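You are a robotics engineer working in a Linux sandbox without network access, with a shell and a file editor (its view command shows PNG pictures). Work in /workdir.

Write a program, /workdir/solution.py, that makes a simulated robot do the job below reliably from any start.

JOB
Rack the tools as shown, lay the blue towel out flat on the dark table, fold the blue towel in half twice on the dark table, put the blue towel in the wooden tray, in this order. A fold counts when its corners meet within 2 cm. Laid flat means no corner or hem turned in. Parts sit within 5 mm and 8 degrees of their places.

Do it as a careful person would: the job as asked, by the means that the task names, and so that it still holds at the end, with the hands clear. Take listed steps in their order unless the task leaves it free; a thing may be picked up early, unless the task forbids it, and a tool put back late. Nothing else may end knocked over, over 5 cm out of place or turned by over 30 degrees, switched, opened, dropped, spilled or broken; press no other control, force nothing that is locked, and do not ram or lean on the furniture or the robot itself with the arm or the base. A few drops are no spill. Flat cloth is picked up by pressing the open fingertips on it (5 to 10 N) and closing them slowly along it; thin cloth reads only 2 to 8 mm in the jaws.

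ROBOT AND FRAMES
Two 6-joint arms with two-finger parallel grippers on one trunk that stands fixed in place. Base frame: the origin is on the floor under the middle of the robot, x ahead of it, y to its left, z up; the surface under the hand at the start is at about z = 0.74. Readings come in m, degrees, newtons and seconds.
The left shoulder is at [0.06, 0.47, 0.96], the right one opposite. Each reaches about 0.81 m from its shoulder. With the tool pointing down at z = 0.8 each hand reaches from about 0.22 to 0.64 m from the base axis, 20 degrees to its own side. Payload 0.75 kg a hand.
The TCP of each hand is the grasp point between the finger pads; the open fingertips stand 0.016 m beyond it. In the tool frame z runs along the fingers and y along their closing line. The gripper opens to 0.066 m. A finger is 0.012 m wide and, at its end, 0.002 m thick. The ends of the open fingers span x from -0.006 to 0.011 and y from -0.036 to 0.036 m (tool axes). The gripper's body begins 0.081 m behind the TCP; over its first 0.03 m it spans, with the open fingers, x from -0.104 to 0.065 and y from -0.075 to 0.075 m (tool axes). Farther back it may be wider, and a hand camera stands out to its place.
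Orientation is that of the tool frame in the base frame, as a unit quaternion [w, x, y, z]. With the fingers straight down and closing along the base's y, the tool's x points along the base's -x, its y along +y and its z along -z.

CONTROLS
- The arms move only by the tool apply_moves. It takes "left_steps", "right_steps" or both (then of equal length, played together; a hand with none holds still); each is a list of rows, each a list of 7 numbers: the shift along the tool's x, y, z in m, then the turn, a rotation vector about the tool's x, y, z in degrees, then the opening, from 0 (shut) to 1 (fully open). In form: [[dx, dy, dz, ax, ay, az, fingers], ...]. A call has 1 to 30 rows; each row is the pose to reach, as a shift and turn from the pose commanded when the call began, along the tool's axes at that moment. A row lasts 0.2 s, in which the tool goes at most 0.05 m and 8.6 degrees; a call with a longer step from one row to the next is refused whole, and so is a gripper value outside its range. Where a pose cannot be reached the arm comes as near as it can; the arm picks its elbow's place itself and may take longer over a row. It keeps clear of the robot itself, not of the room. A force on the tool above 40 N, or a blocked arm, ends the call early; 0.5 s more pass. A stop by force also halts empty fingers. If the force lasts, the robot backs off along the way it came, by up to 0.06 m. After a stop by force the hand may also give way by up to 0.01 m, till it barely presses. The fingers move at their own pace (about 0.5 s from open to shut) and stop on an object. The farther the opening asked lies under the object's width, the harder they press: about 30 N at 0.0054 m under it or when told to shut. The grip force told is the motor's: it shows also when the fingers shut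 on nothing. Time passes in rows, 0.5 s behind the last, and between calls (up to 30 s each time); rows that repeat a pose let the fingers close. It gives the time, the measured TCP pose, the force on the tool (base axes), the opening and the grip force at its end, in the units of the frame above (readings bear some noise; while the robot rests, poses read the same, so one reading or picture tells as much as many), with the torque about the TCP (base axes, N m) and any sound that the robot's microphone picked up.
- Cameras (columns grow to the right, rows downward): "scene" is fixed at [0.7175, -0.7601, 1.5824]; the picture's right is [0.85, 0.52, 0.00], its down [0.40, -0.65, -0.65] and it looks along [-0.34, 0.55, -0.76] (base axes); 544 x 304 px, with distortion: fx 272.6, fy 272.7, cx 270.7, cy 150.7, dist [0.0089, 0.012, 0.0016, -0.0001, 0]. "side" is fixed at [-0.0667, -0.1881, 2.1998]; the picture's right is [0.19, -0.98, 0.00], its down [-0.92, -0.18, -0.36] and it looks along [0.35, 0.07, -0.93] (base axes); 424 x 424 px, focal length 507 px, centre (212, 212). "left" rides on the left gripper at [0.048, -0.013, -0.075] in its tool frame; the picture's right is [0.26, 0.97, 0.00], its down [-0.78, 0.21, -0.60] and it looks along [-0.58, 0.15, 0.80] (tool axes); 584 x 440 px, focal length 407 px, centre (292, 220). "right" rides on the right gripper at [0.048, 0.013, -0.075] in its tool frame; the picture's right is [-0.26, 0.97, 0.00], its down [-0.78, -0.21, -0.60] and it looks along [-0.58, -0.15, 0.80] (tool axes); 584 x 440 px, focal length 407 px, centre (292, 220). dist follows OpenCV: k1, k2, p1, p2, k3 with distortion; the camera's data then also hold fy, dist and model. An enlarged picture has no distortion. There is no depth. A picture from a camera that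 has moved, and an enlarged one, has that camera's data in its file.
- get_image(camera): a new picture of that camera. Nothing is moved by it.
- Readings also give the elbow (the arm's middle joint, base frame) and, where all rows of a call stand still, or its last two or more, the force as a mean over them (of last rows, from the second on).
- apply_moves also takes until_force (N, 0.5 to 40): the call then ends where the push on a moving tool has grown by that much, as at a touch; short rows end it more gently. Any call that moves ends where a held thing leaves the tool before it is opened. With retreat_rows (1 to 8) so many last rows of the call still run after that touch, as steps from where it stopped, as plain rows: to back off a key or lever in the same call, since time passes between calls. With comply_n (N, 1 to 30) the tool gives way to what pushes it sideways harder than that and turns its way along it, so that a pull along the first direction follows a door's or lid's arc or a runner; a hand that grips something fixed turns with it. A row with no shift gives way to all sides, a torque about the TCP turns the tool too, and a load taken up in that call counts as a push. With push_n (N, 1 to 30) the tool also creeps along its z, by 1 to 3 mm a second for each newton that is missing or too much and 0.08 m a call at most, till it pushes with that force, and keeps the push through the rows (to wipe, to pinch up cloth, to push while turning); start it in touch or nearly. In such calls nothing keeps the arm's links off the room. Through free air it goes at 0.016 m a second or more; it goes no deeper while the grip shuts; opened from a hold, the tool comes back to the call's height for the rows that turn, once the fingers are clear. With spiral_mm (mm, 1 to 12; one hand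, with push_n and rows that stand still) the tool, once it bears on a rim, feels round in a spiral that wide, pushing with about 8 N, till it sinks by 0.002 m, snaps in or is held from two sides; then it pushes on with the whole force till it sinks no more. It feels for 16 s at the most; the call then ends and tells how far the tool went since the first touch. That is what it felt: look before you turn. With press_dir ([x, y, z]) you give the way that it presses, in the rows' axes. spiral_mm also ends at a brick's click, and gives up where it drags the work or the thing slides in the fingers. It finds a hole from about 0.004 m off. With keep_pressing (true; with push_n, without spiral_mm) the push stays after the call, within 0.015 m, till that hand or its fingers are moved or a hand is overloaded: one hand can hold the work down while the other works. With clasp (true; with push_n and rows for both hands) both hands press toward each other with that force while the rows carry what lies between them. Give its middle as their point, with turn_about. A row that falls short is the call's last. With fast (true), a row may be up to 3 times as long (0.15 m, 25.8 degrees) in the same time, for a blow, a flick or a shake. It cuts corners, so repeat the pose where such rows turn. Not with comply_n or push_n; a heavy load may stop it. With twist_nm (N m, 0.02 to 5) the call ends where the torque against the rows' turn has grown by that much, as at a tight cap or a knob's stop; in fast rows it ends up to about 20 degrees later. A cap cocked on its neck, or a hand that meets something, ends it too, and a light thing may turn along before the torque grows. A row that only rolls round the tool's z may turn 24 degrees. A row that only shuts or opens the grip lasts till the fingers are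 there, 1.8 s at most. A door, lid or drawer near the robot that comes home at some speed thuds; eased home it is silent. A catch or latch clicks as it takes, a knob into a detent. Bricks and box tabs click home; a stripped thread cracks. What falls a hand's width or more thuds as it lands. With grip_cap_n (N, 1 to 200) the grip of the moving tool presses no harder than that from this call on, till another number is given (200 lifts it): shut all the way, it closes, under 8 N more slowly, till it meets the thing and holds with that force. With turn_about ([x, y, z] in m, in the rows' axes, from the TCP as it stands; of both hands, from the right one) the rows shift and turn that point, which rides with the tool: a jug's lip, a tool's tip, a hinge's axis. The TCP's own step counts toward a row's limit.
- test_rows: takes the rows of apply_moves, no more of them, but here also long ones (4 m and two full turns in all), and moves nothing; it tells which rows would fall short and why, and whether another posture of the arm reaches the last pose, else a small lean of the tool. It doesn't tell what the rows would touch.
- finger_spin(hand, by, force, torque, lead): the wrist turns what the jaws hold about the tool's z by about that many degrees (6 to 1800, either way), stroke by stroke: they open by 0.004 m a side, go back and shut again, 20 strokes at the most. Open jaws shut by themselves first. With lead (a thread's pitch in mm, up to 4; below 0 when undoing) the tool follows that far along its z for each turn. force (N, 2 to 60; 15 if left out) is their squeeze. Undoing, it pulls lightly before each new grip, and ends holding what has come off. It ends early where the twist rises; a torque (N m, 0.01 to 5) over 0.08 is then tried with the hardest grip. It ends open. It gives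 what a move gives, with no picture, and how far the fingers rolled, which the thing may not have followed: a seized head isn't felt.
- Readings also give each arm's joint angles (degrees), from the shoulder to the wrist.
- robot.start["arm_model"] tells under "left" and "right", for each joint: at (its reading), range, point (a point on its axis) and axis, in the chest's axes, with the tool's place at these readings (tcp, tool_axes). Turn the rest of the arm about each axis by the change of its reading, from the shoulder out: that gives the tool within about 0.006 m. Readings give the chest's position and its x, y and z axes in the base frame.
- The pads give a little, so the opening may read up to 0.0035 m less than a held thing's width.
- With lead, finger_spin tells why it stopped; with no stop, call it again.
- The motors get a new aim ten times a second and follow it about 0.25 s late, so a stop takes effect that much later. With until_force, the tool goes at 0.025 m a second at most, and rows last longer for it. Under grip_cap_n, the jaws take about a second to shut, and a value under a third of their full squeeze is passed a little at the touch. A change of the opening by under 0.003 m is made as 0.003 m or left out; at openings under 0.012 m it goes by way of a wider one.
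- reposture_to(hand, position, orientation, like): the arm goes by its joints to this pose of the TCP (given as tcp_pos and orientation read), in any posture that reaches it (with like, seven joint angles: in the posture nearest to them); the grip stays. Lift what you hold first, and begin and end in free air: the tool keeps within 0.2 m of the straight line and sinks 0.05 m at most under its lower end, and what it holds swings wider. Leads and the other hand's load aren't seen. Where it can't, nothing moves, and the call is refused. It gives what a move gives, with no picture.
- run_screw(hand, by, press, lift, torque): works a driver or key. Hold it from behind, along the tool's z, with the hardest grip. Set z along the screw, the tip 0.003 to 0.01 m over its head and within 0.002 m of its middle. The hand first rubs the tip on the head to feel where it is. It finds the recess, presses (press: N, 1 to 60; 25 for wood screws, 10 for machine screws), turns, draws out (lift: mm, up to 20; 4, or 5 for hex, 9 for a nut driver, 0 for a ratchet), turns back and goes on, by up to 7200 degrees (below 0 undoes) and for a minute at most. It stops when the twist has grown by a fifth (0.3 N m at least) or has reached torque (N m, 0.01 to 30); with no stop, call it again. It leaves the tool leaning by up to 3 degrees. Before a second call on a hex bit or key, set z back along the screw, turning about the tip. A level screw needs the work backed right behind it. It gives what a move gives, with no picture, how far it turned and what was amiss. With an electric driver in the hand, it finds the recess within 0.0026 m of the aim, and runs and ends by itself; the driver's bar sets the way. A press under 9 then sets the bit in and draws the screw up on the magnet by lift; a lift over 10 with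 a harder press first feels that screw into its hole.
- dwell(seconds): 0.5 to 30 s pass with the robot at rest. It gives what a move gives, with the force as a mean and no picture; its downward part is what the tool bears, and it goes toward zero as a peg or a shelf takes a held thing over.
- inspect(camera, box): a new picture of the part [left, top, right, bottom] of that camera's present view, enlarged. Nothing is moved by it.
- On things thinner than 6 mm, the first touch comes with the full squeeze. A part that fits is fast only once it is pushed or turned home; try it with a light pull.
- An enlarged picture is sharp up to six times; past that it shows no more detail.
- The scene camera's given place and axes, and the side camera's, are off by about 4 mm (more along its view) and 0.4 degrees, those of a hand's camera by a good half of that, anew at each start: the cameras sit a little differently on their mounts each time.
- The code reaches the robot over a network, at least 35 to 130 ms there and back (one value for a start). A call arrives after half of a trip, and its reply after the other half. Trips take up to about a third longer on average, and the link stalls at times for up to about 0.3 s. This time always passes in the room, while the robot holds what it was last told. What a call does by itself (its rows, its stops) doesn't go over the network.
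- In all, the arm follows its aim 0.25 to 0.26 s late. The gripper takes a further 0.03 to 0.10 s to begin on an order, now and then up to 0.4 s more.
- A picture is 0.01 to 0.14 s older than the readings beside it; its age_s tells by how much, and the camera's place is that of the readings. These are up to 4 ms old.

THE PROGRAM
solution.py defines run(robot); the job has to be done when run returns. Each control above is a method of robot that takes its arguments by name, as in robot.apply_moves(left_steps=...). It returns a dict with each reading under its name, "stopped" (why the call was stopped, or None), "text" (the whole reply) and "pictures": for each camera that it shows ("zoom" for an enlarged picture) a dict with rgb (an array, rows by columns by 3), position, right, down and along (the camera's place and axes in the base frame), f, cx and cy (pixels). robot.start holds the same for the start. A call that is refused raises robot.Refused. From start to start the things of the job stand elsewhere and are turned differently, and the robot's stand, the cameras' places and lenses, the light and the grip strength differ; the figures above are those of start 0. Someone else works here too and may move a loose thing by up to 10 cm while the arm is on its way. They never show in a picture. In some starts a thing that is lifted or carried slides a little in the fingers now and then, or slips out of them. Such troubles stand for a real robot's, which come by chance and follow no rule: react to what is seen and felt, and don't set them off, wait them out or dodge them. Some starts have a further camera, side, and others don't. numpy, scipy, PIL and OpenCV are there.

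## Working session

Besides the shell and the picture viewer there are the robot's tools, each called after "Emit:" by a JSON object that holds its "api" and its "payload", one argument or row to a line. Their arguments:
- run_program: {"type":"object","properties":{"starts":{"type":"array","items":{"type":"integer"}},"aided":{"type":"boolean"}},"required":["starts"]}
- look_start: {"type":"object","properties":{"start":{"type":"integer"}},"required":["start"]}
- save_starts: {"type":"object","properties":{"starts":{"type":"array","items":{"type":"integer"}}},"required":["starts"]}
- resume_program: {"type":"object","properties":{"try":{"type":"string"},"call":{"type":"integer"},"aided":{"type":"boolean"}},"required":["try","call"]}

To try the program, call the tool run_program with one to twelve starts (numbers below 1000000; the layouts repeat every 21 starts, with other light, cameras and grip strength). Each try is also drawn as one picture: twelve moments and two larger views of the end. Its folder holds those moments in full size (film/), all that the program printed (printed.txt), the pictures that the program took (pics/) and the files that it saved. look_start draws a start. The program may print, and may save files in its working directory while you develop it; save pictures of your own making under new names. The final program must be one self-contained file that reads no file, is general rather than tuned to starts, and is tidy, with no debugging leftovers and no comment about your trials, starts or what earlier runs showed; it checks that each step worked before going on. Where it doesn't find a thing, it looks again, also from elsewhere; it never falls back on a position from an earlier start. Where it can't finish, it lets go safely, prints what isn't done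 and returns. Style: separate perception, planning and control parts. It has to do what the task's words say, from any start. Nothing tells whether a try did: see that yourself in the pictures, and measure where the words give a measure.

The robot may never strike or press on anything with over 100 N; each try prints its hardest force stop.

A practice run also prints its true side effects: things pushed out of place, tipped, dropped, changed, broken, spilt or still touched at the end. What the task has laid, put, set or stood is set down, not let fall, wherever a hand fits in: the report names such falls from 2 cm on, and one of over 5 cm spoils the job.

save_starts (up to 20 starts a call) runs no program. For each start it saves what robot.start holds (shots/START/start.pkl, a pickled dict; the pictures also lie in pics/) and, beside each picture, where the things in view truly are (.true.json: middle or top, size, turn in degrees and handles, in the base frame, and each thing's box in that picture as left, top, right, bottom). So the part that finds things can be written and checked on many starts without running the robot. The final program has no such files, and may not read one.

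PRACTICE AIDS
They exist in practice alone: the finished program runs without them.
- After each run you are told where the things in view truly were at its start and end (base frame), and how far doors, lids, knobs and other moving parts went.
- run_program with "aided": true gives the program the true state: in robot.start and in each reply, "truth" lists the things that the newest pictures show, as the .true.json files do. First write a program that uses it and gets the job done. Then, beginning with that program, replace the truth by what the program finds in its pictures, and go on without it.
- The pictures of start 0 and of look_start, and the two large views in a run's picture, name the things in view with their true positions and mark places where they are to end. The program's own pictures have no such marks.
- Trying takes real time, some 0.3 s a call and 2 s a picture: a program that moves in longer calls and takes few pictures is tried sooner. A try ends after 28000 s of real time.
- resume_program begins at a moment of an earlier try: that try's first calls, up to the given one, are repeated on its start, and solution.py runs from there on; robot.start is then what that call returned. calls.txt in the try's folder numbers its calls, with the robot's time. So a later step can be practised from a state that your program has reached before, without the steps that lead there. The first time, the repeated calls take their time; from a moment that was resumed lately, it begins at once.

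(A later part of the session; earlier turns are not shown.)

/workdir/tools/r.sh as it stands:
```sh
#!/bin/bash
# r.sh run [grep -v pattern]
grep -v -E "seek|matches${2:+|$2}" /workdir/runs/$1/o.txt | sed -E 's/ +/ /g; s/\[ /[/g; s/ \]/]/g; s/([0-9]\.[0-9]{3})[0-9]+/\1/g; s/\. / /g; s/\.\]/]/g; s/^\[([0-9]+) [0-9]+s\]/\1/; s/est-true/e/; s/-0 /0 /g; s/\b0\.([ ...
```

```bash
cd /workdir; cat src/q_rack.py
```

```text
# ======================================================================================
# Control: racking the tools
# ======================================================================================

# Shifts from a seat's estimated place at which a part is tried, one after the other.
SEAT_SEARCH = 0.0025 * direction(np.arange(6) * 144.0)


class Hold:
    """A part in a hand. Its pose in the tool frame follows the changes that the hand's pictures show."""

    def __init__(self, name, hand, held, origin, view):
        self.name, self.hand, self.held, self.origin = name, hand, held, origin
        self.shape, self.pivot = SHAPES[name], PARTS[name].pivot
        self.seen = align_held(self.shape, held, self.pivot, view, 0.0015)

    def update(self, view):
        before = self.seen.pose
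        unmoved = fit_of(self.shape, within(view.tool, before), [view])
        starts = [(0.0, 0.001)] + [(drop, 0.003) for drop in (0.0, 0.007, 0.014, 0.021) if unmoved < 0.75 * self.seen.fit]
        found = max((align_held(self.shape, Pose(before.p - drop * view.tool.R[2], before.R), self.pivot, view, slide) for drop, slide in starts),
                    key=lambda found: found.fit)
        self.log = '%.2f %.2f %.2f' % (self.seen.fit, unmoved, found.fit)  #DEV
        if found.fit > max(unmoved + 0.12, 0.7 * self.seen.fit):
            R = found.pose.R @ before.R.T
            self.held, self.seen = within(Pose(found.pose.p - R @ before.p, R), self.held), found


class Racking:
    """Brings the parts to their seats one by one."""

    def __init__(self, body, things):
        self.body, self.arms, self.planners = body, body.arms, body.planners
        self.things, self.poses = things, things.poses
        self.racked = []
        self.rests = {hand: arm.command for hand, arm in self.arms.items()}
        self.worker = self.watch_box = None

    def check_grip(self, hand, name):
        if not 0.55 * PARTS[name].width < self.arms[hand].width < PARTS[name].width + 0.006:
            raise Slip

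    def hover(self, hand, tool, opening):
        self.body.travel({hand: self.body.models[hand].inverse(tool)}, hold=2, grips={hand: opening}, gap=0.02,
                         opening=max(opening, self.arms[hand].width))

    def rise(self, hand, height):
        """Go plumb up, as far as the joints allow of this height."""
        arm = self.arms[hand]
        ease = arm.model.ease(arm.model.straight(arm.joints, raised(arm.pose, height)))
        self.body.steer(hand, raised(arm.pose, height * np.cumprod(ease[1:] > min(ease[0], 0.0) - 1.0).mean()))

    def sight(self, name, view, shift):
        """Note the standing thing's place afresh from this view."""
        found = align_standing(SHAPES[name], self.poses[name], [view], shift)
        note('sight', name, round(found.fit, 2), (found.pose.p - self.poses[name].p) * 1e3)  #DEV
        if found.fit < LEAST_FIT[name]:
            raise Slip
        self.things.put(name, found.pose)

    def look_past(self, hold, update=True):
        """A view from the hand, with its part marked as blocking it; first see how that lies in the fingers now."""
        self.check_grip(hold.hand, hold.name)
        view = self.body.look(hold.hand)
        if update:
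            was = hold.held  #DEV
            hold.update(view)
            now = hold.held; note('held', hold.log, *(() if now is was else (((now.p + now.R @ hold.pivot - was.p - was.R @ hold.pivot) * 1e3).round(1), to_rotvec(now.R @ was.R.T).round(1), told(self.body, hold.name, within(view.tool, now)))))  #DEV
        self.planners[hold.hand].load = load_of(hold.name, hold.held)
        view.hide(outline_of(hold.shape, within(view.tool, hold.held)), 3)
        return view

    def pick(self, name, move):
        """Take the part from where it stands, and lift it."""
        hand, part, arm = move.hand, PARTS[name], self.arms[move.hand]

        def grasp():
            return tool_for(name, self.poses[name], move.held, move.spin)

        self.hover(hand, raised(grasp(), HOVER + 0.01), opening_for(name, PICK_SPARE))
        self.sight(name, self.body.look(hand), 0.004)
        entry = TIP_LENGTH - (move.held.p + move.held.R @ part.pivot)[2] + SHAPES[name].height - part.pivot[2] + 0.002
        self.body.steer(hand, raised(grasp(), entry + 0.016))
        self.sight(name, self.body.look(hand), 0.002)
        self.body.home_in(hand, raised(grasp(), entry), (arm.width - part.width) / 4)
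        if self.body.sink(hand, grasp(), 4.5)[0] > 0.004:
            self.rise(hand, HOVER)
            raise Slip
        self.body.set_grips({hand: part.width + 0.002}, grip_cap_n=NO_CAP)
        self.body.set_grips({hand: 0.0})
        self.check_grip(hand, name)
        held = relative(arm.pose, self.poses[name])
        hold = Hold(name, hand, Pose(held.p - [0.0, (held.p + held.R @ part.pivot)[1], 0.0], held.R), self.poses[name], self.body.look(hand))
        note('gripped %.4f fit %.2f' % (arm.width, hold.seen.fit), ((hold.seen.pose.p + hold.seen.pose.R @ part.pivot - hold.held.p - hold.held.R @ part.pivot) * 1e3).round(1), told(self.body, name, within(arm.pose, hold.held)))  #DEV
        self.things.forget(name)
        self.rise(hand, HOVER)
        self.look_past(hold)
        return hold

    def move_stand(self, pose):
        """Note a new place of the stand, with what is in it."""
        before = self.poses["stand"]
        for name in ["stand"] + self.racked:
            self.things.put(name, within(pose, relative(before, self.poses[name])))

    def follow_stand(self, view):
        """Note the stand's place afresh if the view shows it clearly. Returns False if it is plainly not there."""
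        for name in self.racked:
            view.hide(outline_of(SHAPES[name], self.poses[name]), 3)
        shown = view.sees(outline_of(SHAPES["stand"], self.poses["stand"])).sum()
        found = align_standing(SHAPES["stand"], self.poses["stand"], [view], 0.0012)
        note('stand %.2f %d' % (found.fit, shown), ((found.pose.p - self.poses['stand'].p) * 1e3).round(1), told(self.body, 'stand', found.pose))  #DEV
        if found.fit > 0.6 and shown > 15:
            self.move_stand(found.pose)
        return found.fit > 0.3 or shown < 60

    def find_stand(self):
        """Look for the stand round its last place."""
        group = {name: self.poses[name] for name in ["stand"] + self.racked}
        for name in self.racked:
            self.things.forget(name)
        found = self.things.relocate("stand", group["stand"].p, 0.16 * bool(self.racked)) and self.poses["stand"]
        self.poses.update(group)
        self.move_stand(found or group["stand"])

    def side_view(self, name):
        """An enlarged view of the part's seat from the idle hand; None if that cannot see it."""
        hand, rim = OTHER[self.worker], raised(seat_of(name, self.poses), PARTS[name].depth).p
        if self.watch_box is None:
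            view = self.things.view_of(rim, 0.26, 55.0, hands=[hand], subject=below(name) + ("stand",))
            if view is None:
                return None
            self.watch_box = view.box_round(rim + 0.01 * UP, 0.06)
        view = self.body.look(hand, self.watch_box)
        for other in set(self.racked) - set(below(name)):
            if length((self.poses[other].p - view.pose.p)[:2]) < length((rim - view.pose.p)[:2]):
                view.hide(outline_of(SHAPES[other], self.poses[other]), 3)
        return view

    def back_off(self, hold, on_rim):
        """Lift a part that does not go in. Returns whether it was seen how far off it stood, and its hold put right by that."""
        name, arm, part = hold.name, self.arms[hold.hand], PARTS[hold.name]
        tool, touching = arm.pose, on_rim and part.free_axis == 2 and self.side_view(name)
        seat = seat_of(name, self.poses)
        self.rise(hold.hand, seat.p[2] + part.depth + 0.033 - within(tool, hold.held).p[2])
        self.look_past(hold)
        if not touching:
            return False
        clear = self.side_view(name)
        clear.hide(outline_of(hold.shape, within(arm.pose, hold.held)), 6)
        support = align_end(SHAPES[part.support], self.poses[part.support], clear, top=True)
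        skew = seat_of(name, {part.support: support.pose}).p - seat.p
        expected = within(tool, hold.held)
        foot = align_end(hold.shape, Pose(at_height(expected.p + skew, seat.p[2] + part.depth), expected.R), touching, top=False)
        note('SIDE %.2f %.2f' % (support.fit, foot.fit), 'skew', (skew * 1e3).round(1), 'off', ((foot.pose.p - skew - seat.p) * 1e3).round(1), 'was', ((expected.p - seat.p) * 1e3).round(1))  #DEV
        if min(support.fit, foot.fit) < 0.28:
            return False
        hold.held = relative(tool, Pose(foot.pose.p - skew, expected.R))
        return True

    def insert(self, hold):
        """Bring the held part over its seat, and down into it. Returns whether it has gone home."""
        name, hand, part = hold.name, hold.hand, PARTS[hold.name]

        def home(shift=(0.0, 0.0)):
            seat = seat_of(name, self.poses)
            return tool_for(name, Pose(seat.p + at_height(shift, 0.0), seat.R), hold.held, spin)

        for _ in range(3):
            spin = placing_spin(self.planners[hand], name, seat_of(name, self.poses), hold.held)[0]
            self.hover(hand, raised(home(), part.depth + 0.033), 0.0)
            if self.follow_stand(self.look_past(hold)):
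                break
            self.find_stand()
        self.body.steer(hand, raised(home(), part.depth + 0.018))
        self.follow_stand(self.look_past(hold, update=False))
        seen, self.watch_box = True, None
        for count, shift in enumerate(SEAT_SEARCH):
            shift = shift * (0.3 if seen else 1.0) * (count > seen)
            if VAR.get('skew') and not count: shift = np.array(VAR['skew'])  #DEV
            self.body.home_in(hand, raised(home(shift), part.depth), 0.0008)
            self.check_grip(hand, name)
            self.body.look(hand); note('above', offset(self.body, name))  #DEV
            left, click = self.body.sink(hand, home(shift), 4.0 + 3.0 * count * part.clicks, 0.01)
            if part.clicks and not click and left < 0.6 * part.depth:
                left, click = self.body.sink(hand, home(shift), min(18.0 + 5.0 * count, 28.0), 0.008)
            self.body.look(hand); note('in %.1f' % (left * 1e3), click, offset(self.body, name))  #DEV
            if click or (not part.clicks and left < 0.45 * min(part.depth, 0.011)):
                return True
            seen = self.back_off(hold, abs(left - part.depth) < 0.005)
        return False

    def put_back(self, hold, pose, spin):
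        """Stand the held part where it was taken from."""
        tool = tool_for(hold.name, pose, hold.held, spin)
        self.hover(hold.hand, raised(tool, HOVER), 0.0)
        self.body.steer(hold.hand, raised(tool, 0.008))
        self.body.sink(hold.hand, tool, 3.0, 0.02)
        self.body.set_grips({hold.hand: PARTS[hold.name].width + 0.003}, 4)
        self.let_go(hold.hand, hold.name)

    def stand_back(self, hand):
        if np.abs(self.arms[hand].command - self.rests[hand]).max() > 2.0:
            self.body.travel({hand: self.rests[hand]})

    def let_go(self, hand, name):
        self.planners[hand].load = np.zeros((0, 4))
        self.body.set_grips({hand: opening_for(name, 0.005)})
        self.rise(hand, HOVER + 0.01)

    def is_seated(self, name, hand):
        """Whether the part shows at its seat, from where the hand is or else from a better place."""
        self.things.put(name, seat_of(name, self.poses))
        self.racked.append(name)
        for pitch in (None, 10.0, 25.0)[PARTS[name].free_axis != 2:]:
            view = self.body.look(hand) if pitch is None else self.things.view_of(self.poses[name].p, 0.24, pitch)
            if view is None:
                continue
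            shown = Slice(SHAPES[name], TABLE_Z + STAND_TOP - self.poses[name].p[2], 1.0)
            found = align_standing(shown, self.poses[name], [view], 0.002)
            if pitch is not None:
                self.follow_stand(view)
            off = found.pose.p - seat_of(name, self.poses).p
            note('check %.2f' % found.fit, (off @ self.poses['stand'].R * 1e3).round(1), told(self.body, name, found.pose), 'SEAT', seated(self.body, name))  #DEV
            if found.fit > 0.8 * LEAST_FIT[name] and length(off) < 0.006:
                self.things.put(name, found.pose)
                return True
        self.racked.remove(name)
        return False

    def rack(self, name):
        """Bring the part to its seat. Returns the pose that it was taken from."""
        for _ in range(4):
            move = plan_move(self.planners, name, self.poses[name], seat_of(name, self.poses))
            if move is None:
                raise Trouble("the %s cannot be brought to its place" % name)
            note('== RACK', name, move.hand, move.spin, round(move.cost, 1), 'tilt %.0f' % np.degrees(np.arccos(-move.held.R[2, 2])))  #DEV
            self.worker = move.hand
            self.stand_back(OTHER[move.hand])
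            try:
                hold = self.pick(name, move)
                if self.insert(hold):
                    self.let_go(move.hand, name)
                    if self.is_seated(name, move.hand):
                        return hold.origin
                else:
                    self.stand_back(OTHER[move.hand])
                    self.put_back(hold, hold.origin, move.spin)
            except Slip:
                note('SLIP', traceback.format_exc().split('\n')[-5].strip(), self.arms[move.hand].width, self.body.robot.truth.get(NAMES[name]))  #DEV
                self.planners[move.hand].load = np.zeros((0, 4))
            if not self.things.relocate(name, self.poses[name].p if name in self.poses else self.arms[move.hand].pose.p):
                raise Trouble("the %s is not found" % name)
        raise Trouble("the %s does not stay in its place" % name)
```

```bash
cd /workdir; for s in 42 52; do echo "=== $s"; W=150 tools/r.sh 041_start$s 'miss' | tail -90; done
```

```text
=== 42
158 above [2 -2] foot .848 tilt 2/0
165 ! {'heard': 'snap'}
167 in -.2 True [0 0] foot .838 tilt 0/0
170 check .68 [1.9 3.4 0] e [-.8 -1.5 0] tilt .0/0 SEAT [1.2 1.8] foot .838 tilt 0
170 == RACK cap left -37.5 2.7 tilt 36
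173 sight cap .93 [-.789 .233 0]
175 sight cap .98 [.203 .323 0]
185 gripped .035 fit .49 [-.3 0 .4] e [-.2 -1.6 -.6] tilt .0/0
187 held .49 .56 .63
189 held .49 .46 .55
189 stand .00 0 [0 0 0] e [.3 -.6 .5] tilt .0/0
191 stand .00 0 [0 0 0] e [.3 -.6 .5] tilt .0/0
197 above [1 -1] foot .890 tilt 1/0
206 ! {'heard': 'snap'}
208 in .2 True [1 0] foot .872 tilt 1/0
211 check .91 [-.2 -.7 0] e [-1.1 -1.8 -.1] tilt .0/0 SEAT [1.2 .8] foot .872 tilt 0
211 == RACK jigger left -30.0 .7 tilt 6
213 sight jigger .95 [-1.165 .154 0]
215 sight jigger .84 [.036 .616 0]
226 gripped .038 fit .60 [.1 0 .2] e [-1.7 -2.4 .5] tilt .0/0
228 held .60 .59 .60
230 held .60 .53 .54
230 stand .95 42 [.1 -.1 0] e [.4 -.7 .5] tilt .0/0
232 stand .89 43 [-.1 .1 0] e [.3 -.6 .5] tilt .0/0
235 above [.5 -2.3] foot .775 tilt 0
244 in .4 False [-.5 -2.4] foot .748 tilt 0
247 check .86 [-.5 -1 0] e [-.9 -.4 .5] tilt .0/0 SEAT [-.5 -2.4] foot .748 tilt 0
247 == RACK muddler left -45.0 .2 tilt 0
249 sight muddler .86 [-1.005 .65 0]
251 sight muddler .82 [-.136 .197 0]
264 gripped .022 fit .64 [.9 0 -.2] e [-.7 -2.2 -0] tilt .0/0
266 held .64 .53 .57
268 held .64 .57 .57
268 stand 1.05 34 [.1 -.2 0] e [.3 -.8 .5] tilt .0/0
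270 stand 1.04 33 [-.1 0 0] e [.3 -.8 .5] tilt .0/0
273 above [1.6 -3.1] foot .775 tilt 0
283 in 2.7 False [1.6 -3.1] foot .748 tilt 1
286 check .78 [.2 0 0] e [-2.1 -2.1 0] tilt .0/0 SEAT [1.6 -2.1] foot .748 tilt 0
286 == RACK spoon left .0 4.1 tilt 12
288 sight spoon .96 [.432 .211 0]
290 sight spoon .93 [.157 .017 0]
298 gripped .004 fit .33 [-.5 0 1.1] e [-.6 -1.1 -.5] tilt .0/0
300 held .33 .16 .51 [2.7 0 -5.8] [0 -6.5 -0] e [-1.3 0 5.9] tilt 7.2/1
303 held .51 .38 .49
303 stand .56 22 [.1 1.3 0] e [.4 .5 .5] tilt .0/0
305 stand .59 22 [-.1 -1 0] e [.1 -1.8 .5] tilt .0/0
312 above [4.9 .2] foot .777 tilt 4 yaw 0
317 in 8.3 False [4 -2.8] foot .779 tilt 1 yaw 0
319 held .51 .31 .41
322 ! {'stopped': 'stopped in row 3 (left hand): the force on the tool passed its limit at 42 N (the readings are from after the stop); the commanded 
325 ! {'stopped': 'stopped in row 3 (left hand): the force on the tool passed its limit at 42 N (the readings are from after the stop); the commanded 
326 above [3.2 -5.9] foot .802 tilt 2 yaw 2
331 in 30.9 False [5.9 .3] foot .802 tilt 1 yaw 0
333 held .51 .31 .43 [-3.3 0 2.2] [0 .3 0] e [-.7 -3 4.1] tilt .3/1
337 ! {'stopped': 'stopped in row 3 (left hand): the force on the tool passed its limit at 40 N (the readings are from after the stop); the commanded 
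340 above [-1.8 -5.2] foot .802 tilt 1 yaw 1
344 in 27.8 False [-3.1 -1.2] foot .802 tilt 1 yaw 0
346 held .43 .42 .44
348 ! {'stopped': 'stopped in row 3 (left hand): the force on the tool passed its limit at 46 N (the readings are from after the stop); the commanded 
351 ! {'stopped': 'stopped in row 3 (left hand): the force on the tool passed its limit at 41 N (the readings are from after the stop); the commanded 
353 above [2.3 -6.9] foot .802 tilt 2 yaw 1
357 in 13.5 False [5.7 4.3] foot .788 tilt 1 yaw -2
359 held .43 .44 .44
363 ! {'stopped': 'stopped in row 3 (left hand): the force on the tool passed its limit at 40 N (the readings are from after the stop); the commanded 
366 above [-2.9 -4.2] foot .804 tilt 2 yaw 1
370 in 29.1 False [1.9 0] foot .804 tilt 0 yaw 0
372 held .43 .43 .43
374 ! {'stopped': 'stopped in row 3 (left hand): the force on the tool passed its limit at 48 N (the readings are from after the stop); the commanded 
377 ! {'stopped': 'stopped in row 3 (left hand): the force on the tool passed its limit at 44 N (the readings are from after the stop); the commanded 
379 above [-2.7 -8.2] foot .804 tilt 2 yaw 2
383 in 29.4 False [3.1 -4.9] foot .804 tilt 0 yaw 0
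385 held .43 .42 .42
411 == RACK spoon left .0 4.1 tilt 12
413 sight spoon .93 [.369 .033 0]
415 sight spoon .9 [-.324 -.213 0]
424 gripped .004 fit .33 [1 0 -.8] e [-.7 -.3 -.5] tilt .0/0
426 held .33 .15 .57 [4.3 0 -2.1] [0 4 -0] e [-1.5 3 3.3] tilt 3.3/1
429 held .57 .30 .41
429 stand .63 21 [-.4 .6 0] e [-.1 -.2 .5] tilt .0/0
431 stand .53 21 [.2 -.1 0] e [.1 -.3 .5] tilt .0/0
434 above [7.9 .4] foot .784 tilt 3 yaw -1
440 in 4.5 False [8.9 -.6] foot .779 tilt 0 yaw -1
442 held .57 .32 .37
447 above [9.8 1.5] foot .788 tilt 0 yaw 0
453 in 7.5 False [9.8 1.5] foot .772 tilt 6 yaw -1
455 held .57 .22 .37
459 above [5 -1.8] foot .783 tilt 3 yaw 0
465 in 4.0 False [4.9 -.8] foot .779 tilt 1 yaw -1
469 stand 1.06 51 [-2.3 .1 0] e [-2.4 -1.1 .5] tilt .0/0
469 check .88 [3.3 -3.8 0] e [.6 -2.6 -.5] tilt .0/0 SEAT [4.9 -.8] foot .779 tilt 0 yaw -1
=== 52
187 held .53 .13 .63 [-1.4 0 -1.2] [0 1.1 0] e [1.3 -4.2 -.8] tilt 1.2/2
188 SIDE .78 .58 skew [-.2 -1.6 0] off [2.2 -2.7 24] was [.8 -.4 23.2]
193 above [-1.6 1] foot .774 tilt 2
197 in 24.3 False [-1.4 3] foot .771 tilt 3
200 held .63 .63 .64
201 SIDE .77 .69 skew [-.1 -1.6 0] off [1.1 -1.5 24] was [3.1 -.2 24.3]
205 above [-3.4 3.2] foot .774 tilt 2
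210 in 23.7 False [-1.3 4] foot .770 tilt 3
213 held .63 .53 .64
214 SIDE .77 .72 skew [0 -1.4 0] off [.7 -1.7 24] was [1.2 -1.2 23.7]
220 above [-4.4 3.3] foot .774 tilt 3
225 in 24.8 False [-3.2 5.2] foot .771 tilt 3
228 held .63 .55 .65
229 SIDE .76 .64 skew [-.4 -1.7 0] off [.7 -1.8 24] was [2.1 -.6 24.8]
232 above [-4.3 4.3] foot .776 tilt 3
237 in 23.5 False [-3.2 5.2] foot .771 tilt 3
240 held .63 .55 .65
241 SIDE .74 .66 skew [-.4 -1.9 0] off [-.2 -1.8 24] was [.3 -1.2 23.5]
248 above [-6 6.5] foot .773 tilt 3
253 in 25.6 False [-3.7 9.3] foot .772 tilt 3
256 held .63 .53 .65 [.2 0 -.1] [0 -1.1 -0] e [-.9 -10.7 -.4] tilt 1.1/3
257 SIDE .75 .45 skew [-.4 -1.8 0] off [2.4 -2 24] was [4.3 -.8 25.6]
273 == RACK jigger left .0 3.1 tilt 24
275 sight jigger 1.01 [-.225 -.424 0]
277 sight jigger 1.15 [-.827 -.290 0]
287 gripped .039 fit 1.07 [-.5 0 .9] e [1 -3.5 .5] tilt .0/0
289 held 1.07 1.03 1.04
291 held 1.07 .91 .97
291 stand .86 18 [-.1 -.1 0] e [3.2 -4.9 .5] tilt .0/0
293 stand .69 13 [0 0 0] e [3.3 -4.8 .5] tilt .0/0
296 above [-1.4 3] foot .777 tilt 0
302 in 21.6 False [-1.6 1] foot .770 tilt 3
307 held 1.07 .16 .57
308 SIDE .78 .56 skew [.2 -1.5 0] off [-1.4 .6 24] was [-.1 -1.3 21.6]
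311 above [-.4 2.9] foot .776 tilt 3
315 in 24.8 False [.7 3.8] foot .771 tilt 2
318 held 1.07 .17 .60
319 SIDE .73 .76 skew [-1.1 -2.1 0] off [1.7 -1.4 24] was [2.6 .3 24.8]
323 above [-.5 1.9] foot .774 tilt 2
328 in 23.7 False [-1.4 3] foot .771 tilt 2
331 held 1.07 .13 .66
332 SIDE .77 .65 skew [.2 -1.3 0] off [1 1.2 24] was [1.1 .5 23.7]
335 above [-.4 2.9] foot .778 tilt 1
340 in 23.7 False [-.3 3.9] foot .772 tilt 1
343 held 1.07 .26 .95 [-.1 0 -3] [0 .2 -0] e [-.9 -5.6 2.2] tilt 1.0/1
344 SIDE .74 .73 skew [-.2 -1.9 0] off [.4 -1.8 24] was [-.2 0 26.4]
347 above [-1.4 3] foot .779 tilt 0
353 in 23.5 False [-1.3 4] foot .771 tilt 1
356 held .95 .64 .95 [-.2 -.1 .2] [0 -1.1 -0] e [.4 -7.5 .1] tilt .8/1
357 SIDE .74 .72 skew [-.1 -1.8 0] off [.2 -1.5 24] was [1.7 .4 23.4]
361 above [-3.2 5.2] foot .775 tilt 0
366 in 24.4 False [-2.2 5.1] foot .772 tilt 0
369 held .95 .88 .96
370 SIDE .74 .73 skew [0 -1.5 0] off [.8 -1.9 24] was [2.1 -.7 24.4]
386 == RACK jigger left -67.5 3.1 tilt 24
388 sight jigger .87 [-.375 .505 0]
390 sight jigger 1.12 [-.164 .348 0]
400 gripped .038 fit .65 [2 0 -1.3] e [1.3 -4.2 -.5] tilt .0/2
402 held .65 .64 .64
404 held .65 .57 .59
404 stand .93 19 [0 -.2 0] e [2.2 -5.1 .5] tilt .0/0
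406 stand .80 14 [0 .6 0] e [2.2 -4.5 .5] tilt .0/0
409 above [-.9 -2.1] foot .776 tilt 2
419 in -1.1 False [.3 -.2] foot .748 tilt 0
422 check 1.05 [1 -.3 0] e [2.2 -5.8 .5] tilt .0/0 SEAT [.3 -.2] foot .748 tilt 0
422 == RACK muddler left -7.5 1.5 tilt 24
424 sight muddler .74 [.254 .016 0]
426 sight muddler .71 [-.394 -.203 0]
439 gripped .021 fit .58 [-1.1 0 0] e [2.9 -3.5 0] tilt .0/1
441 held .58 .59 .67
443 held .58 .62 .67
443 stand .00 0 [0 0 0] e [2.2 -5.1 .5] tilt .0/0
445 stand .00 0 [0 0 0] e [2.2 -5.1 .5] tilt .0/0
450 above [.7 .5] foot .776 tilt 1
462 in -.5 False [.5 -1.5] foot .748 tilt 1
465 check .95 [1.6 -1.3 0] e [1.6 -6.1 0] tilt .0/0 SEAT [.6 -.5] foot .748 tilt 0
465 == RACK spoon left .0 2.7 tilt 0
467 sight spoon .75 [-.419 .128 0]
469 sight spoon .82 [.008 -.738 0]
477 gripped .004 fit .40 [1.7 0 4.3] e [2.7 -1.4 -.5] tilt .0/0
479 held .40 .43 .47
481 held .40 .47 .48
481 stand .72 18 [1 0 0] e [3.2 -5 .5] tilt .0/0
483 stand .74 15 [-.3 -.1 0] e [2.8 -5.2 .5] tilt .0/0
487 above [.3 .8] foot .790 tilt 6 yaw 0
492 in 8.8 False [1.4 1.7] foot .786 tilt 9 yaw 0
494 held .40 .43 .45
497 above [-1 -2.1] foot .790 tilt 9 yaw 1
504 in .3 False [-.9 -1.1] foot .779 tilt 4 yaw 0
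506 time cap
```

```bash
cd /workdir; cat src/i_rack_plan.py src/p_survey.py; cat exp/r1.py
```

```text
# ======================================================================================
# Planning: taking and placing the tools
# ======================================================================================

# How a part is held: its pivot (own frame) lies on the tool's z, so far beyond the TCP, the first choice being the safer.
# It may turn about the free axis.
# It ends on its support, with its origin so high over that one's, after going down by the depth from where it first fits in.
Part = namedtuple("Part", "pivot beyond width free_axis support height depth clicks")
PARTS = {  # in the leaflet's order
    "shaker": Part((0.0, 0.0, 0.093), (-0.004, 0.004), 0.060, 2, "stand", HOLE_FLOOR, STAND_TOP - HOLE_FLOOR, False),
    "strainer": Part((0.0, 0.0, 0.0425), (0.009,), 0.031, 2, "shaker", 0.090, 0.008, True),
    "cap": Part((0.0, 0.0, 0.0135), (0.009,), 0.035, 2, "strainer", 0.0345, 0.0135, True),
    "jigger": Part((0.0, 0.0, 0.069), (0.0, 0.011), 0.043, 2, "stand", HOLE_FLOOR, STAND_TOP - HOLE_FLOOR, False),
    "muddler": Part((0.0, 0.0, 0.137), (0.0,), 0.025, 2, "stand", HOLE_FLOOR, STAND_TOP - HOLE_FLOOR, False),
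    "spoon": Part((0.004, 0.0, SHAFT_Z), (0.011,), SHAFT_WIDTH, 0, "stand", FORK_SADDLE - REST_TOP, FORK_TOP - FORK_SADDLE, False),
}
STACK = ("stand", "shaker", "strainer", "cap")
HOVER = 0.045
PICK_SPARE = 0.009  # between each open finger and the part
IMPOSSIBLE = 1000.0  # a cost

Move = namedtuple("Move", "hand held spin cost")


def seat_of(name, poses):
    """Where the part is to end, given where its support is."""
    part = PARTS[name]
    support = poses[part.support]
    place = HOLES[name][:2] if name in HOLES else (0.0, FORK_Y if name == "spoon" else 0.0)
    return within(support, Pose(at_height(place, part.height), np.eye(3)))


def opening_for(name, spare):
    return min(PARTS[name].width + 2 * spare, MAX_OPENING)


def tool_for(name, pose, held, spin):
    """The tool pose at which the part, held so, has this pose but for the spin about its free axis."""
    part = PARTS[name]
    R = pose.R @ turn(part.free_axis, spin) @ held.R.T
    return Pose(pose.p + pose.R @ part.pivot - R @ (held.p + held.R @ part.pivot), R)


def load_of(name, held):
    """Balls in the tool frame that cover the held part."""
    shape = SHAPES[name]
    if PARTS[name].free_axis == 2:
        balls = np.array([(0.0, 0.0, z, shape.radius_at(z) + 0.003) for z in np.linspace(0.008, shape.height - 0.008, 6)])
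    else:
        balls = np.array([(x, 0.0, SHAFT_Z, 0.012) for x in np.linspace(-0.085, 0.085, 9)])
    return np.column_stack([held.p + balls[:, :3] @ held.R.T, balls[:, 3]])


def ways_to_hold(name):
    """Poses that the part may have in the tool frame, each with a cost."""
    part = PARTS[name]
    for (rank, beyond), tilt, flip in product(enumerate(part.beyond), np.arange(-24.0, 55.0, 6.0), (0.0,) if part.free_axis == 2 else (0.0, 180.0)):
        R = attitude(flip, tilt).T
        yield Pose(beyond * UP - R @ part.pivot, R), abs(tilt) / 20 + 2.0 * rank


def best_spin(planner, name, pose, held, spare):
    """The spin at which the hand has most room and ease at the pose and over it, and its cost."""
    spins = np.arange(-180.0, 180.0, 7.5) if PARTS[name].free_axis == 2 else np.arange(-15.0, 16.0, 3.0)
    tools = tool_for(name, pose, held, spins)
    heights = np.linspace(0.0, HOVER + 0.005, 3)[:, None, None]
    q, ease = planner.usable(Pose(tools.p + heights * UP, np.broadcast_to(tools.R, (3,) + tools.R.shape)))
    gap = planner.clearance(q, opening_for(name, spare), below(name), touch_table=True, other=False, loaded=False).min(0)
    ease, bend = ease.min(0), planner.model.bend(q).min(0)
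    cost = (np.maximum(0.018 - gap, 0.0) / 0.008) ** 2 + (np.maximum(50.0 - bend, 0.0) / 15) ** 2
    cost += 0.15 * np.maximum(12.0 - ease, 0.0) + np.abs(q[0, :, 5]) / 200 + (spins / 10) ** 2 * (PARTS[name].free_axis != 2)
    lack = np.maximum(1000.0 * (0.002 - gap), -ease)
    cost += np.where(lack > 0.0, IMPOSSIBLE * (1.0 + lack), 0.0)
    return spins[np.argmin(cost)], cost.min()


def below(name):
    """The part and what it is stacked on: the hand comes close to these by design."""
    return STACK[1:STACK.index(name) + 1] if name in STACK else (name,)


def placing_spin(planner, name, seat, held):
    return best_spin(planner, name, seat, held, 0.005)


def plan_move(planners, name, start, seat):
    """The best way for one hand to bring the part from its start to the seat; None if there is none."""
    moves = []
    for (hand, planner), (held, cost) in product(planners.items(), ways_to_hold(name)):
        placing = placing_spin(planner, name, seat, held)[1]
        if placing < IMPOSSIBLE:
            spin, picking = best_spin(planner, name, start, held, PICK_SPARE)
            moves.append(Move(hand, held, spin, cost + placing + picking))
    return min((move for move in moves if move.cost < IMPOSSIBLE), key=lambda move: move.cost, default=None)


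# ======================================================================================
# Control: first look round
# ======================================================================================

# Views for the calibration and the first search: spot on the table (y toward the hand's own
# side), yaw (toward that side), pitch, distance and lean.
SURVEY = (((0.46, 0.06), -55.0, 32.0, 0.42, 0.0),
          ((0.47, 0.16), -100.0, 18.0, 0.38, 10.0),
          ((0.42, 0.36), -120.0, 12.0, 0.38, -10.0),
          ((0.58, 0.26), -25.0, 28.0, 0.40, 12.0),
          ((0.38, 0.22), -20.0, 2.0, 0.34, -12.0),
          ((0.45, 0.44), 35.0, 15.0, 0.38, 0.0),
          ((0.55, 0.46), 0.0, 26.0, 0.40, -12.0),
          ((0.38, 0.50), -15.0, 10.0, 0.42, 0.0),
          ((0.38, 0.48), -85.0, 10.0, 0.42, 0.0))


def survey(body):
    """Look over the table with both hands and calibrate the arms on those views."""
    views = []
    for (x, y), yaw, pitch, distance, lean in SURVEY:
        goals = {hand: model.inverse(model.looking_at((x, SIDE[hand] * y, TABLE_Z), SIDE[hand] * yaw, pitch, distance, SIDE[hand] * lean))
                 for hand, model in body.models.items()}
        body.glide(goals, hold=2, grips=dict.fromkeys(HANDS, MAX_OPENING))
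        views += [body.look(hand) for hand in HANDS]
    matches = calibrate(body.models, views)
    body.room.wall_y = free_width(views)
    return views, matches


# Where on the table each thing is sought at first, as two corners, and the least fit by which it counts as seen.
TOOL_AREA = ((0.27, -0.15), (0.72, 0.66))
AREAS = dict(dict.fromkeys(SHAPES, TOOL_AREA), leaflet=((0.60, -0.20), (0.95, 0.60)), tray=((0.30, -0.65), (0.72, -0.05)))
LEAST_FIT = dict(dict.fromkeys(SHAPES, 0.5), stand=0.7, strainer=0.42, spoon=0.28)


class Things:
    """Where the rigid things are, as last seen; the room's solids follow."""

    def __init__(self, body):
        self.body, self.poses = body, {}

    def put(self, name, pose):
        self.poses[name] = pose
        self.body.room.solids[name] = solids_of(SHAPES[name], pose)

    def forget(self, name):
        self.poses.pop(name, None)
        self.body.room.solids.pop(name, None)

    def view_of(self, target, distance, pitch=15.0, avoid=(), hands=HANDS, subject=None):
        """A view from the nearer hand that can take it, or None."""
        for hand in sorted(hands, key=lambda hand: length(target - self.body.models[hand].shoulder)):
            planner = self.body.planners[hand]
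            goal = planner.viewpoint(target, distance, pitch, avoid=avoid, subject=subject)
            if goal is not None:
                self.body.travel({hand: goal}, hold=2, grips=None if len(planner.load) else {hand: MAX_OPENING})
                return self.body.look(hand)
        return None

    def seek(self, name, views, area):
        """Whether the views show the thing standing in that area; if so, its pose is noted."""
        taken = [solid for other, solids in self.body.room.solids.items() if other != name for solid in solids]
        found = find(SHAPES[name], views, *area, taken)
        note('seek', name, found and (round(found.fit, 2), found.pose.p))  #DEV
        if found is None or found.fit < LEAST_FIT[name]:
            return False
        self.put(name, found.pose)
        return True

    def search(self, names, views):
        """Find these things in the views, and look for the missing ones from further places. Returns those not found."""
        missing = [name for name in names if not self.seek(name, views, AREAS[name])]
        for pitch, along, out in product((25.0, 8.0), (0.75, 0.5, 0.25), (0.15, 0.7)):
            if not missing:
                break
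            low, high = np.array(AREAS[missing[0]])
            view = self.view_of(at_height(low + (out, along) * (high - low), TABLE_Z), 0.36, pitch)
            views = views + [view] * (view is not None)
            missing = [name for name in missing if not (view and any(self.seek(name, some, AREAS[name]) for some in ([view], views)))]
        return missing

    def relocate(self, name, near, height=0.0):
        """Whether a thing that is not where it was is found again: round this place at first, else anywhere."""
        self.forget(name)
        self.body.room.solids[name] = [Solid(near, TABLE_Z + max(SHAPES[name].height, height), radius=0.1 + SHAPES[name].reach)]
        views = []
        for pitch in (12.0, 28.0):
            view = self.view_of(at_height(near, TABLE_Z), 0.36, pitch, [view.pose.p for view in views])
            views += [view] * (view is not None)
        return (bool(views) and self.seek(name, views, (near[:2] - 0.14, near[:2] + 0.14))) or not self.search([name], views)


SURVEY_ALWAYS=True;TMAX=520
def main(robot):
    b,views=boot(robot);note('wall',b.room.wall_y);X=Things(b);note('missing',X.search(list(SHAPES),views));K=Racking(b,X)
    for n in PARTS:
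        try: K.rack(n)
        except (Slip,Trouble) as e: note('FAIL',n,repr(e),traceback.format_exc().split('\n')[-4:-3]);b.look('left');b.look('scene');break
```

```bash
cd /workdir; W=150 tools/r.sh 041_start4 'miss' | head -14; cat tools/sh.py | head -30; cd tools; rm -f ../view/a.png; python sh.py 3 0.8 041_start42:303,305,312,317,319,326; ls ../runs/041_start42/film
```

```text
27 wall .75
27 == RACK shaker left .0 .0 tilt 0
29 sight shaker 1.42 [.275 .807 0]
31 sight shaker 1.48 [.425 -.002 0]
42 gripped .057 fit .92 [.2 0 .3] e [2.5 -2.1 0] tilt .0/0
44 held .92 .93 .93
46 held .92 .86 .89
46 stand 1.27 101 [1.3 .1 0] e [2.3 -2.6 .5] tilt .0/0
48 stand 1.15 101 [.2 .1 0] e [2.5 -2.5 .5] tilt .0/0
51 above [0 .5] foot .776 tilt 1
61 in -.5 False [.3 -.4] foot .748 tilt 0
64 check 1.28 [1.2 -.3 0] e [3.1 -1.9 0] tilt .0/0 SEAT [.3 -.4] foot .748 tilt 0
64 == RACK strainer left -15.0 .0 tilt 0
66 sight strainer .71 [.772 .907 0]
import sys
from lib import *
# usage: sh.py cols scale run:calls,... ...
cols=int(sys.argv[1]);sc=float(sys.argv[2]);ims=[];lab=[]
for a in sys.argv[3:]:
    run,calls=a.split(':');L,M,V=allviews(run,('left','right','scene','side'));S=[]
    for c in calls.split(','):
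        if '-' in c: a,b=c.split('-');S+=range(int(a),int(b or 9999)+1)
        else: S.append(int(c))
    for c in S:
        if c not in V: continue
        v=V[c];im=v.rgb.copy();t=tr(v,'blue towel');hand=v.cam in HANDS
        im=up(im) if hand else im[:,:,::-1].copy()
        if t and not os.environ.get('NOT'):
            for k,p in enumerate(t['own_corners']):
                q,d=v.project(np.array(p))
                if d<=0.01: continue
                q=np.array(v.size)-1-q if hand else q;q=tuple(int(x) for x in q);cv2.circle(im,q,4,(0,0,255),1);cv2.putText(im,str(k),(q[0]+5,q[1]),0,.5,(0,0,255),1)
        ims.append(im);lab.append(f"{run.split('start')[1]}:{c} {v.cam}")
mont(ims,'/workdir/view/a.png',cols,sc,lab)
00_0s.png
01_25s.png
02_73s.png
03_92s.png
04_116s.png
05_144s.png
06_180s.png
07_223s.png
08_279s.png
09_328s.png
10_405s.png
11_478s.png
```

View /workdir/view/a.png

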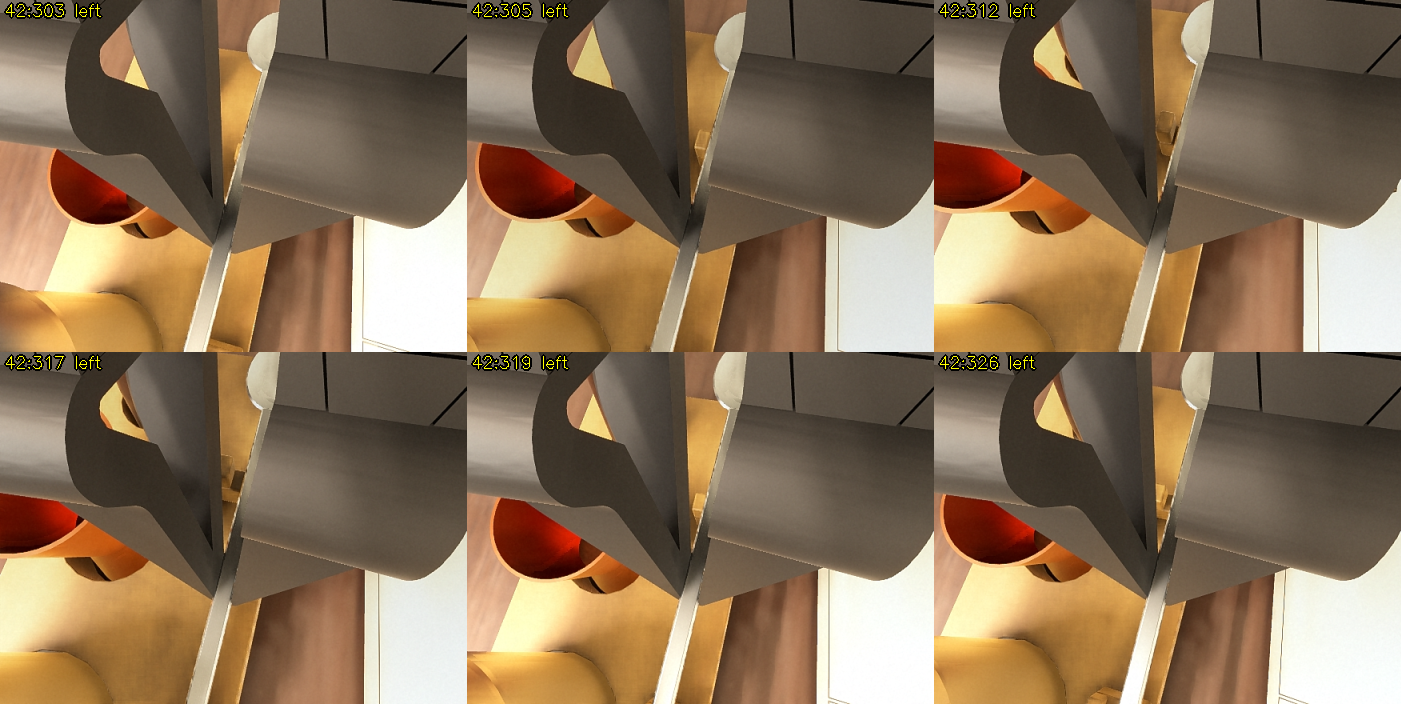

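```bash
cd /workdir; sed -n 1,125p src/d_thing_sight.py; cat tools/side.py; cat tools/sidev.py; cat tools/replay.py
```

```text
# ======================================================================================
# Perception: finding the rigid things
# ======================================================================================

Sighting = namedtuple("Sighting", "pose fit")


def standing(place, yaw=0.0):
    return Pose(at_height(place, TABLE_Z), turn(2, yaw))


def edge_field(image):
    """The edges of a colour image with even contrast, as the cosine and sine of twice their normal's angle."""
    dx, dy = (cv2.Sobel(image, cv2.CV_32F, *order) / 8.0 for order in ((1, 0), (0, 1)))
    field = np.dstack([(dx * dx - dy * dy).sum(-1), 2.0 * (dx * dy).sum(-1)])
    return field / (cv2.GaussianBlur(np.hypot(field[..., 0], field[..., 1]), (0, 0), 1.5) + 0.03)[..., None]


def normal_code(tangents):
    """What the edge field holds on an edge that runs this way."""
    x, y = np.moveaxis(unit(tangents), -1, 0)
    return np.stack([y * y - x * x, -2.0 * x * y], -1)


def soft_picture(view, sigma):
    return cv2.GaussianBlur(np.sqrt(view.rgb.astype(np.float32) + 8.0), (0, 0), sigma)


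def edge_pyramid(view):
    if view.edges is None:
        view.edges = [edge_field(soft_picture(view, 0.8)) * view.clear[..., None]]
        for _ in range(4):
            view.edges.append(cv2.pyrDown(view.edges[-1]))
    return view.edges


def edge_support(shape, poses, view):
    """How well the view shows the contour at each of these poses, which are much alike: a sum, and the number of its points."""
    edges = shape.contour((view.pose.p - poses.p[0]) @ poses.R[0])
    points = poses.p[0] + edges[:, :3] @ poses.R[0].T
    seen = view.sees(points)
    if seen.sum() < 8:
        return np.zeros(len(poses.p)), 0
    pixels = view.project(poses.p[:, None] + edges[seen, :3] @ np.swapaxes(poses.R, 1, 2))[0]
    code = normal_code(view.project(points[seen] + 1e-4 * edges[seen, 3:] @ poses.R[0].T)[0] - pixels[0])
    level = int(np.clip(np.log2(length(pixels - pixels[0]).mean() + 1e-6) - 0.5, 0, 4))
    return (view.sample(edge_pyramid(view)[level], pixels / 2 ** level) * code).sum((1, 2)), seen.sum()


def fit_of(shape, pose, views):
    """About 1 if all of the contour that is in view shows at this pose, about 0 if the thing is not there."""
    total, count = np.sum([[s[0], n] for view in views for s, n in [edge_support(shape, Pose(pose.p[None], pose.R[None]), view)]], 0)
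    return total / (count + 20.0)


def align(shape, pose, views, spread, about=None):
    """The pose nearby at which the shape fits the views best.

    spread tells how far it may be shifted along and turned about the axes of a frame, by default the thing's own.
    """
    about, spread = about or pose, np.array(spread, float)
    random = np.random.default_rng(0)
    mean, covariance = np.zeros(6), np.eye(6)

    def moved(steps):
        R = about.R @ from_rotvec(steps[..., 3:] * spread[3:]) @ about.R.T
        return Pose(about.p + (steps[..., :3] * spread[:3]) @ about.R.T + R @ (pose.p - about.p), R @ pose.R)

    for _ in range(5 + 3 * np.count_nonzero(spread)):
        steps = np.vstack([mean, random.multivariate_normal(mean, covariance, 40 * np.count_nonzero(spread))]) * (spread > 0)
        sums, counts = zip(*(edge_support(shape, moved(steps), view) for view in views))
        best = steps[np.argsort(0.002 * (steps ** 2).sum(1) - np.sum(sums, 0) / (sum(counts) + 20.0))[:len(steps) // 6]]
        covariance = 0.25 * covariance + 0.75 * (best - mean).T @ (best - mean) / len(best)
        mean = best.mean(0)
    found = Pose(moved(mean).p, nearest_rotation(moved(mean).R))
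    return max((Sighting(choice, fit_of(shape, choice, views)) for choice in (found, pose)), key=lambda sighting: sighting.fit)


def align_standing(shape, pose, views, shift=0.003):
    return align(shape, pose, views, (shift, shift, 0.0, 0.0, 0.0, 500.0 * shift * np.sign(np.ptp(shape.yaws))))


def align_end(shape, pose, view, top):
    """Where the top or the foot of a standing thing shows in a close view, which may itself be some millimetres off."""
    end = Slice(shape, shape.height - 0.04, shape.height) if top else Slice(shape, 0.0, 0.022)
    return align_standing(end, align(end, pose, [view], (0.004, 0.004, 0.0, 0.0, 0.0, 0.0)).pose, [view], 0.001)


def level_field(views, chart, z):
    """The edges that the views agree on at this height, on the chart."""
    total, weight = np.zeros(chart.shape + (2,), np.float32), np.full(chart.shape, 0.7, np.float32)
    for view in views:
        seen = cv2.erode(view.coverage(chart, z, 0.35).astype(np.uint8), disc(2))
        if seen.any():
            blur = max(0.4 * chart.step * view.K[0, 0] / (view.pose.p[2] - z), 0.6)
            total += edge_field(view.flatten(soft_picture(view, blur), chart, z)) * seen[..., None]
            weight += seen
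    return cv2.GaussianBlur(total / weight[..., None], (0, 0), 0.8)


def red_spots(views, chart, z):
    """From 0 to 1: how much each cell looks like a small spot that is redder than wood or copper."""
    total, weight = np.zeros(chart.shape, np.float32), np.full(chart.shape, 0.3, np.float32)
    for view in views:
        red, green, blue = np.moveaxis(soft_picture(view, 1.0) ** 2, -1, 0)
        tint, seen = view.flatten((red - green - 1.2 * np.abs(green - blue)) / red, chart, z), view.coverage(chart, z, 0.35)
        total += seen * np.clip(8.0 * (tint - np.maximum(masked_blur(tint, seen, 0.01 / chart.step), 0.0)), 0.0, 1.0)
        weight += seen
    return cv2.GaussianBlur(total / weight, (0, 0), 0.002 / chart.step)


def redness(views, point):
    """From 0 to 1: how plainly a red spot shows at the point."""
    chart = Chart.around(point, 0.03, 0.002)
    return min(red_spots(views, chart, point[2])[13:-13, 13:-13].max() / 0.35, 1.0)


def likely_places(shape, views, chart, allowed, count):
    """The poses on the allowed cells of the chart where the shape's level edges show best."""
    edges = shape.level_edges
    half = int(shape.reach / chart.step) + 2
    wide = Chart(chart.low - half * chart.step, chart.place(np.array(chart.shape) - 1 + half), chart.step)
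    fields = {z: level_field(views, wide, TABLE_Z + z) for z in np.unique(edges[:, 2])}
    red = None if shape.red_spot is None else red_spots(views, wide, TABLE_Z + shape.red_spot[2])
    best, best_yaw = np.full((2,) + chart.shape, -1.0, np.float32)
import sys,pickle
from replay import *
# side.py run... : stores the side-view cases of the runs
for run in sys.argv[1:]:
    C=[]
    def hook(G):
        old=G['Racking'].back_off;al=G['align_leaning'];asu=G['align_support'];cur={}
        def a1(shape,pose,view,about=None):
            r=al(shape,pose,view,about)
            if about is None: cur.update(guess=tuple(pose),found=tuple(r.pose),fit=r.fit,touch=pack(view))
            return r
        def a2(shape,pose,seat,view):
            r=asu(shape,pose,seat,view);cur.update(sguess=tuple(pose),sfound=tuple(r.pose),sfit=r.fit,seat=tuple(seat),clear=pack(view));return r
        def pack(v): return dict(rgb=v.rgb,K=v.K,pose=tuple(v.pose),clear=v.clear,size=v.size)
        def bo(s,hold):
            cur.clear();T=dict(s.body.robot.truth);n=s.body.robot.n;tool=tuple(s.arms[hold.hand].pose);held=tuple(hold.held)
            r=old(s,hold)
            if cur: C.append(dict(cur,name=hold.name,call=n,T=T,run=run,tool=tool,held=held))
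            return r
        G['align_leaning']=a1;G['align_support']=a2;G['Racking'].back_off=bo
    replay(run,hook=hook);pickle.dump(C,open(f'/tmp/side_{run}.pkl','wb'));print(run,len(C))
import sys
from lib import *
def unpack(d):
    v=View.__new__(View);v.rgb=d['rgb'];v.K=d['K'];v.pose=Pose(*d['pose']);v.clear=d['clear'].copy();v.size=d['size'];v.edges=None;return v
def draw(v,items):
    im=v.rgb.copy();im[v.clear==0]=im[v.clear==0]*.75
    for sh,P,col in items:
        e=sh.contour((v.pose.p-P.p)@P.R)
        for q in v.project(P.p+e[:,:3]@P.R.T)[0]: cv2.circle(im,tuple(int(round(x)) for x in np.clip(q,-9,999)),1,col,-1)
    return up(im)
def cases(pat='040'): return [c for f in sorted(glob.glob(f'/tmp/side_{pat}*.pkl')) for c in pickle.load(open(f,'rb'))]
if __name__=='__main__':
    ims=[];lab=[]
    for c in cases():
        tag='%s:%s'%(c['run'].split('start')[1],c['call'])
        if any(a==c['run'].split('start')[1]+':'+c['name'][:3] for a in sys.argv[1:]) and not any(l.startswith(c['run'].split('start')[1]+':') and c['name'] in l for l in lab):
            s=SHAPES[PARTS[c['name']].support]
            ims+=[draw(unpack(c['touch']),[(SHAPES[c['name']],Pose(*c['found']),(0,255,0)),(s,Pose(*c['sfound']),(0,0,255))]),draw(unpack(c['clear']),[(s,Pose(*c['sfound']),(0,0,255))])];lab+=[tag+c['name'],tag]
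    mont(ims,'/workdir/view/a.png',2 if len(ims)<5 else 4,1. if len(ims)<5 else .7,lab)
# replay(run, stop_call, current): runs the run's program on its logged replies; returns its globals and the frames' locals at the end
import os,sys,pickle,cv2,numpy as np,traceback
os.environ['OMP_NUM_THREADS']=os.environ['OPENBLAS_NUM_THREADS']='1'
class Stop(BaseException): pass
def load(run):
    L=[];f=open(f'/workdir/runs/{run}/log.stream','rb')
    while True:
        try: L.append(pickle.load(f))
        except EOFError: return L
def full(r):
    r=dict(r);r['pictures']={c:{**p,'rgb':cv2.imdecode(p['rgb'],1)} for c,p in r.get('pictures',{}).items()};return r
class Replay:
    class Refused(Exception): pass
    def __init__(s,L,stop): s.L=L;s.n=0;s.stop=stop;s.start=full(L[0][2])
    def __getattr__(s,name):
        def f(**k):
            s.n+=1
            if s.n>=min(s.stop,len(s.L)): raise Stop
            if s.L[s.n][0]!=name:
                if name=='reposture_to': s.n-=1;raise s.Refused
                print('diverged at',s.n,name,s.L[s.n][0]);raise Stop
            return full(s.L[s.n][2])
        return f
def replay(run,stop=1e9,current=False,hook=None):
    d='/tmp/rp/'+run;os.makedirs(d,exist_ok=True);os.chdir(d);G={'__name__':'sol'}
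    src=open('/workdir/solution.py' if current else f'/workdir/runs/{run}/solution.py').read()
    exec(compile(src,'solution.py','exec'),G)
    if hook: hook(G)
    G['SPY']=G['Spy'](Replay(load(run),stop));F={}
    try: G['main'](G['SPY'])
    except BaseException as e:
        if not isinstance(e,Stop): traceback.print_exc()
        tb=e.__traceback__
        while tb: F[tb.tb_frame.f_code.co_name]=tb.tb_frame.f_locals;tb=tb.tb_next
    os.chdir('/workdir');return G,F
```

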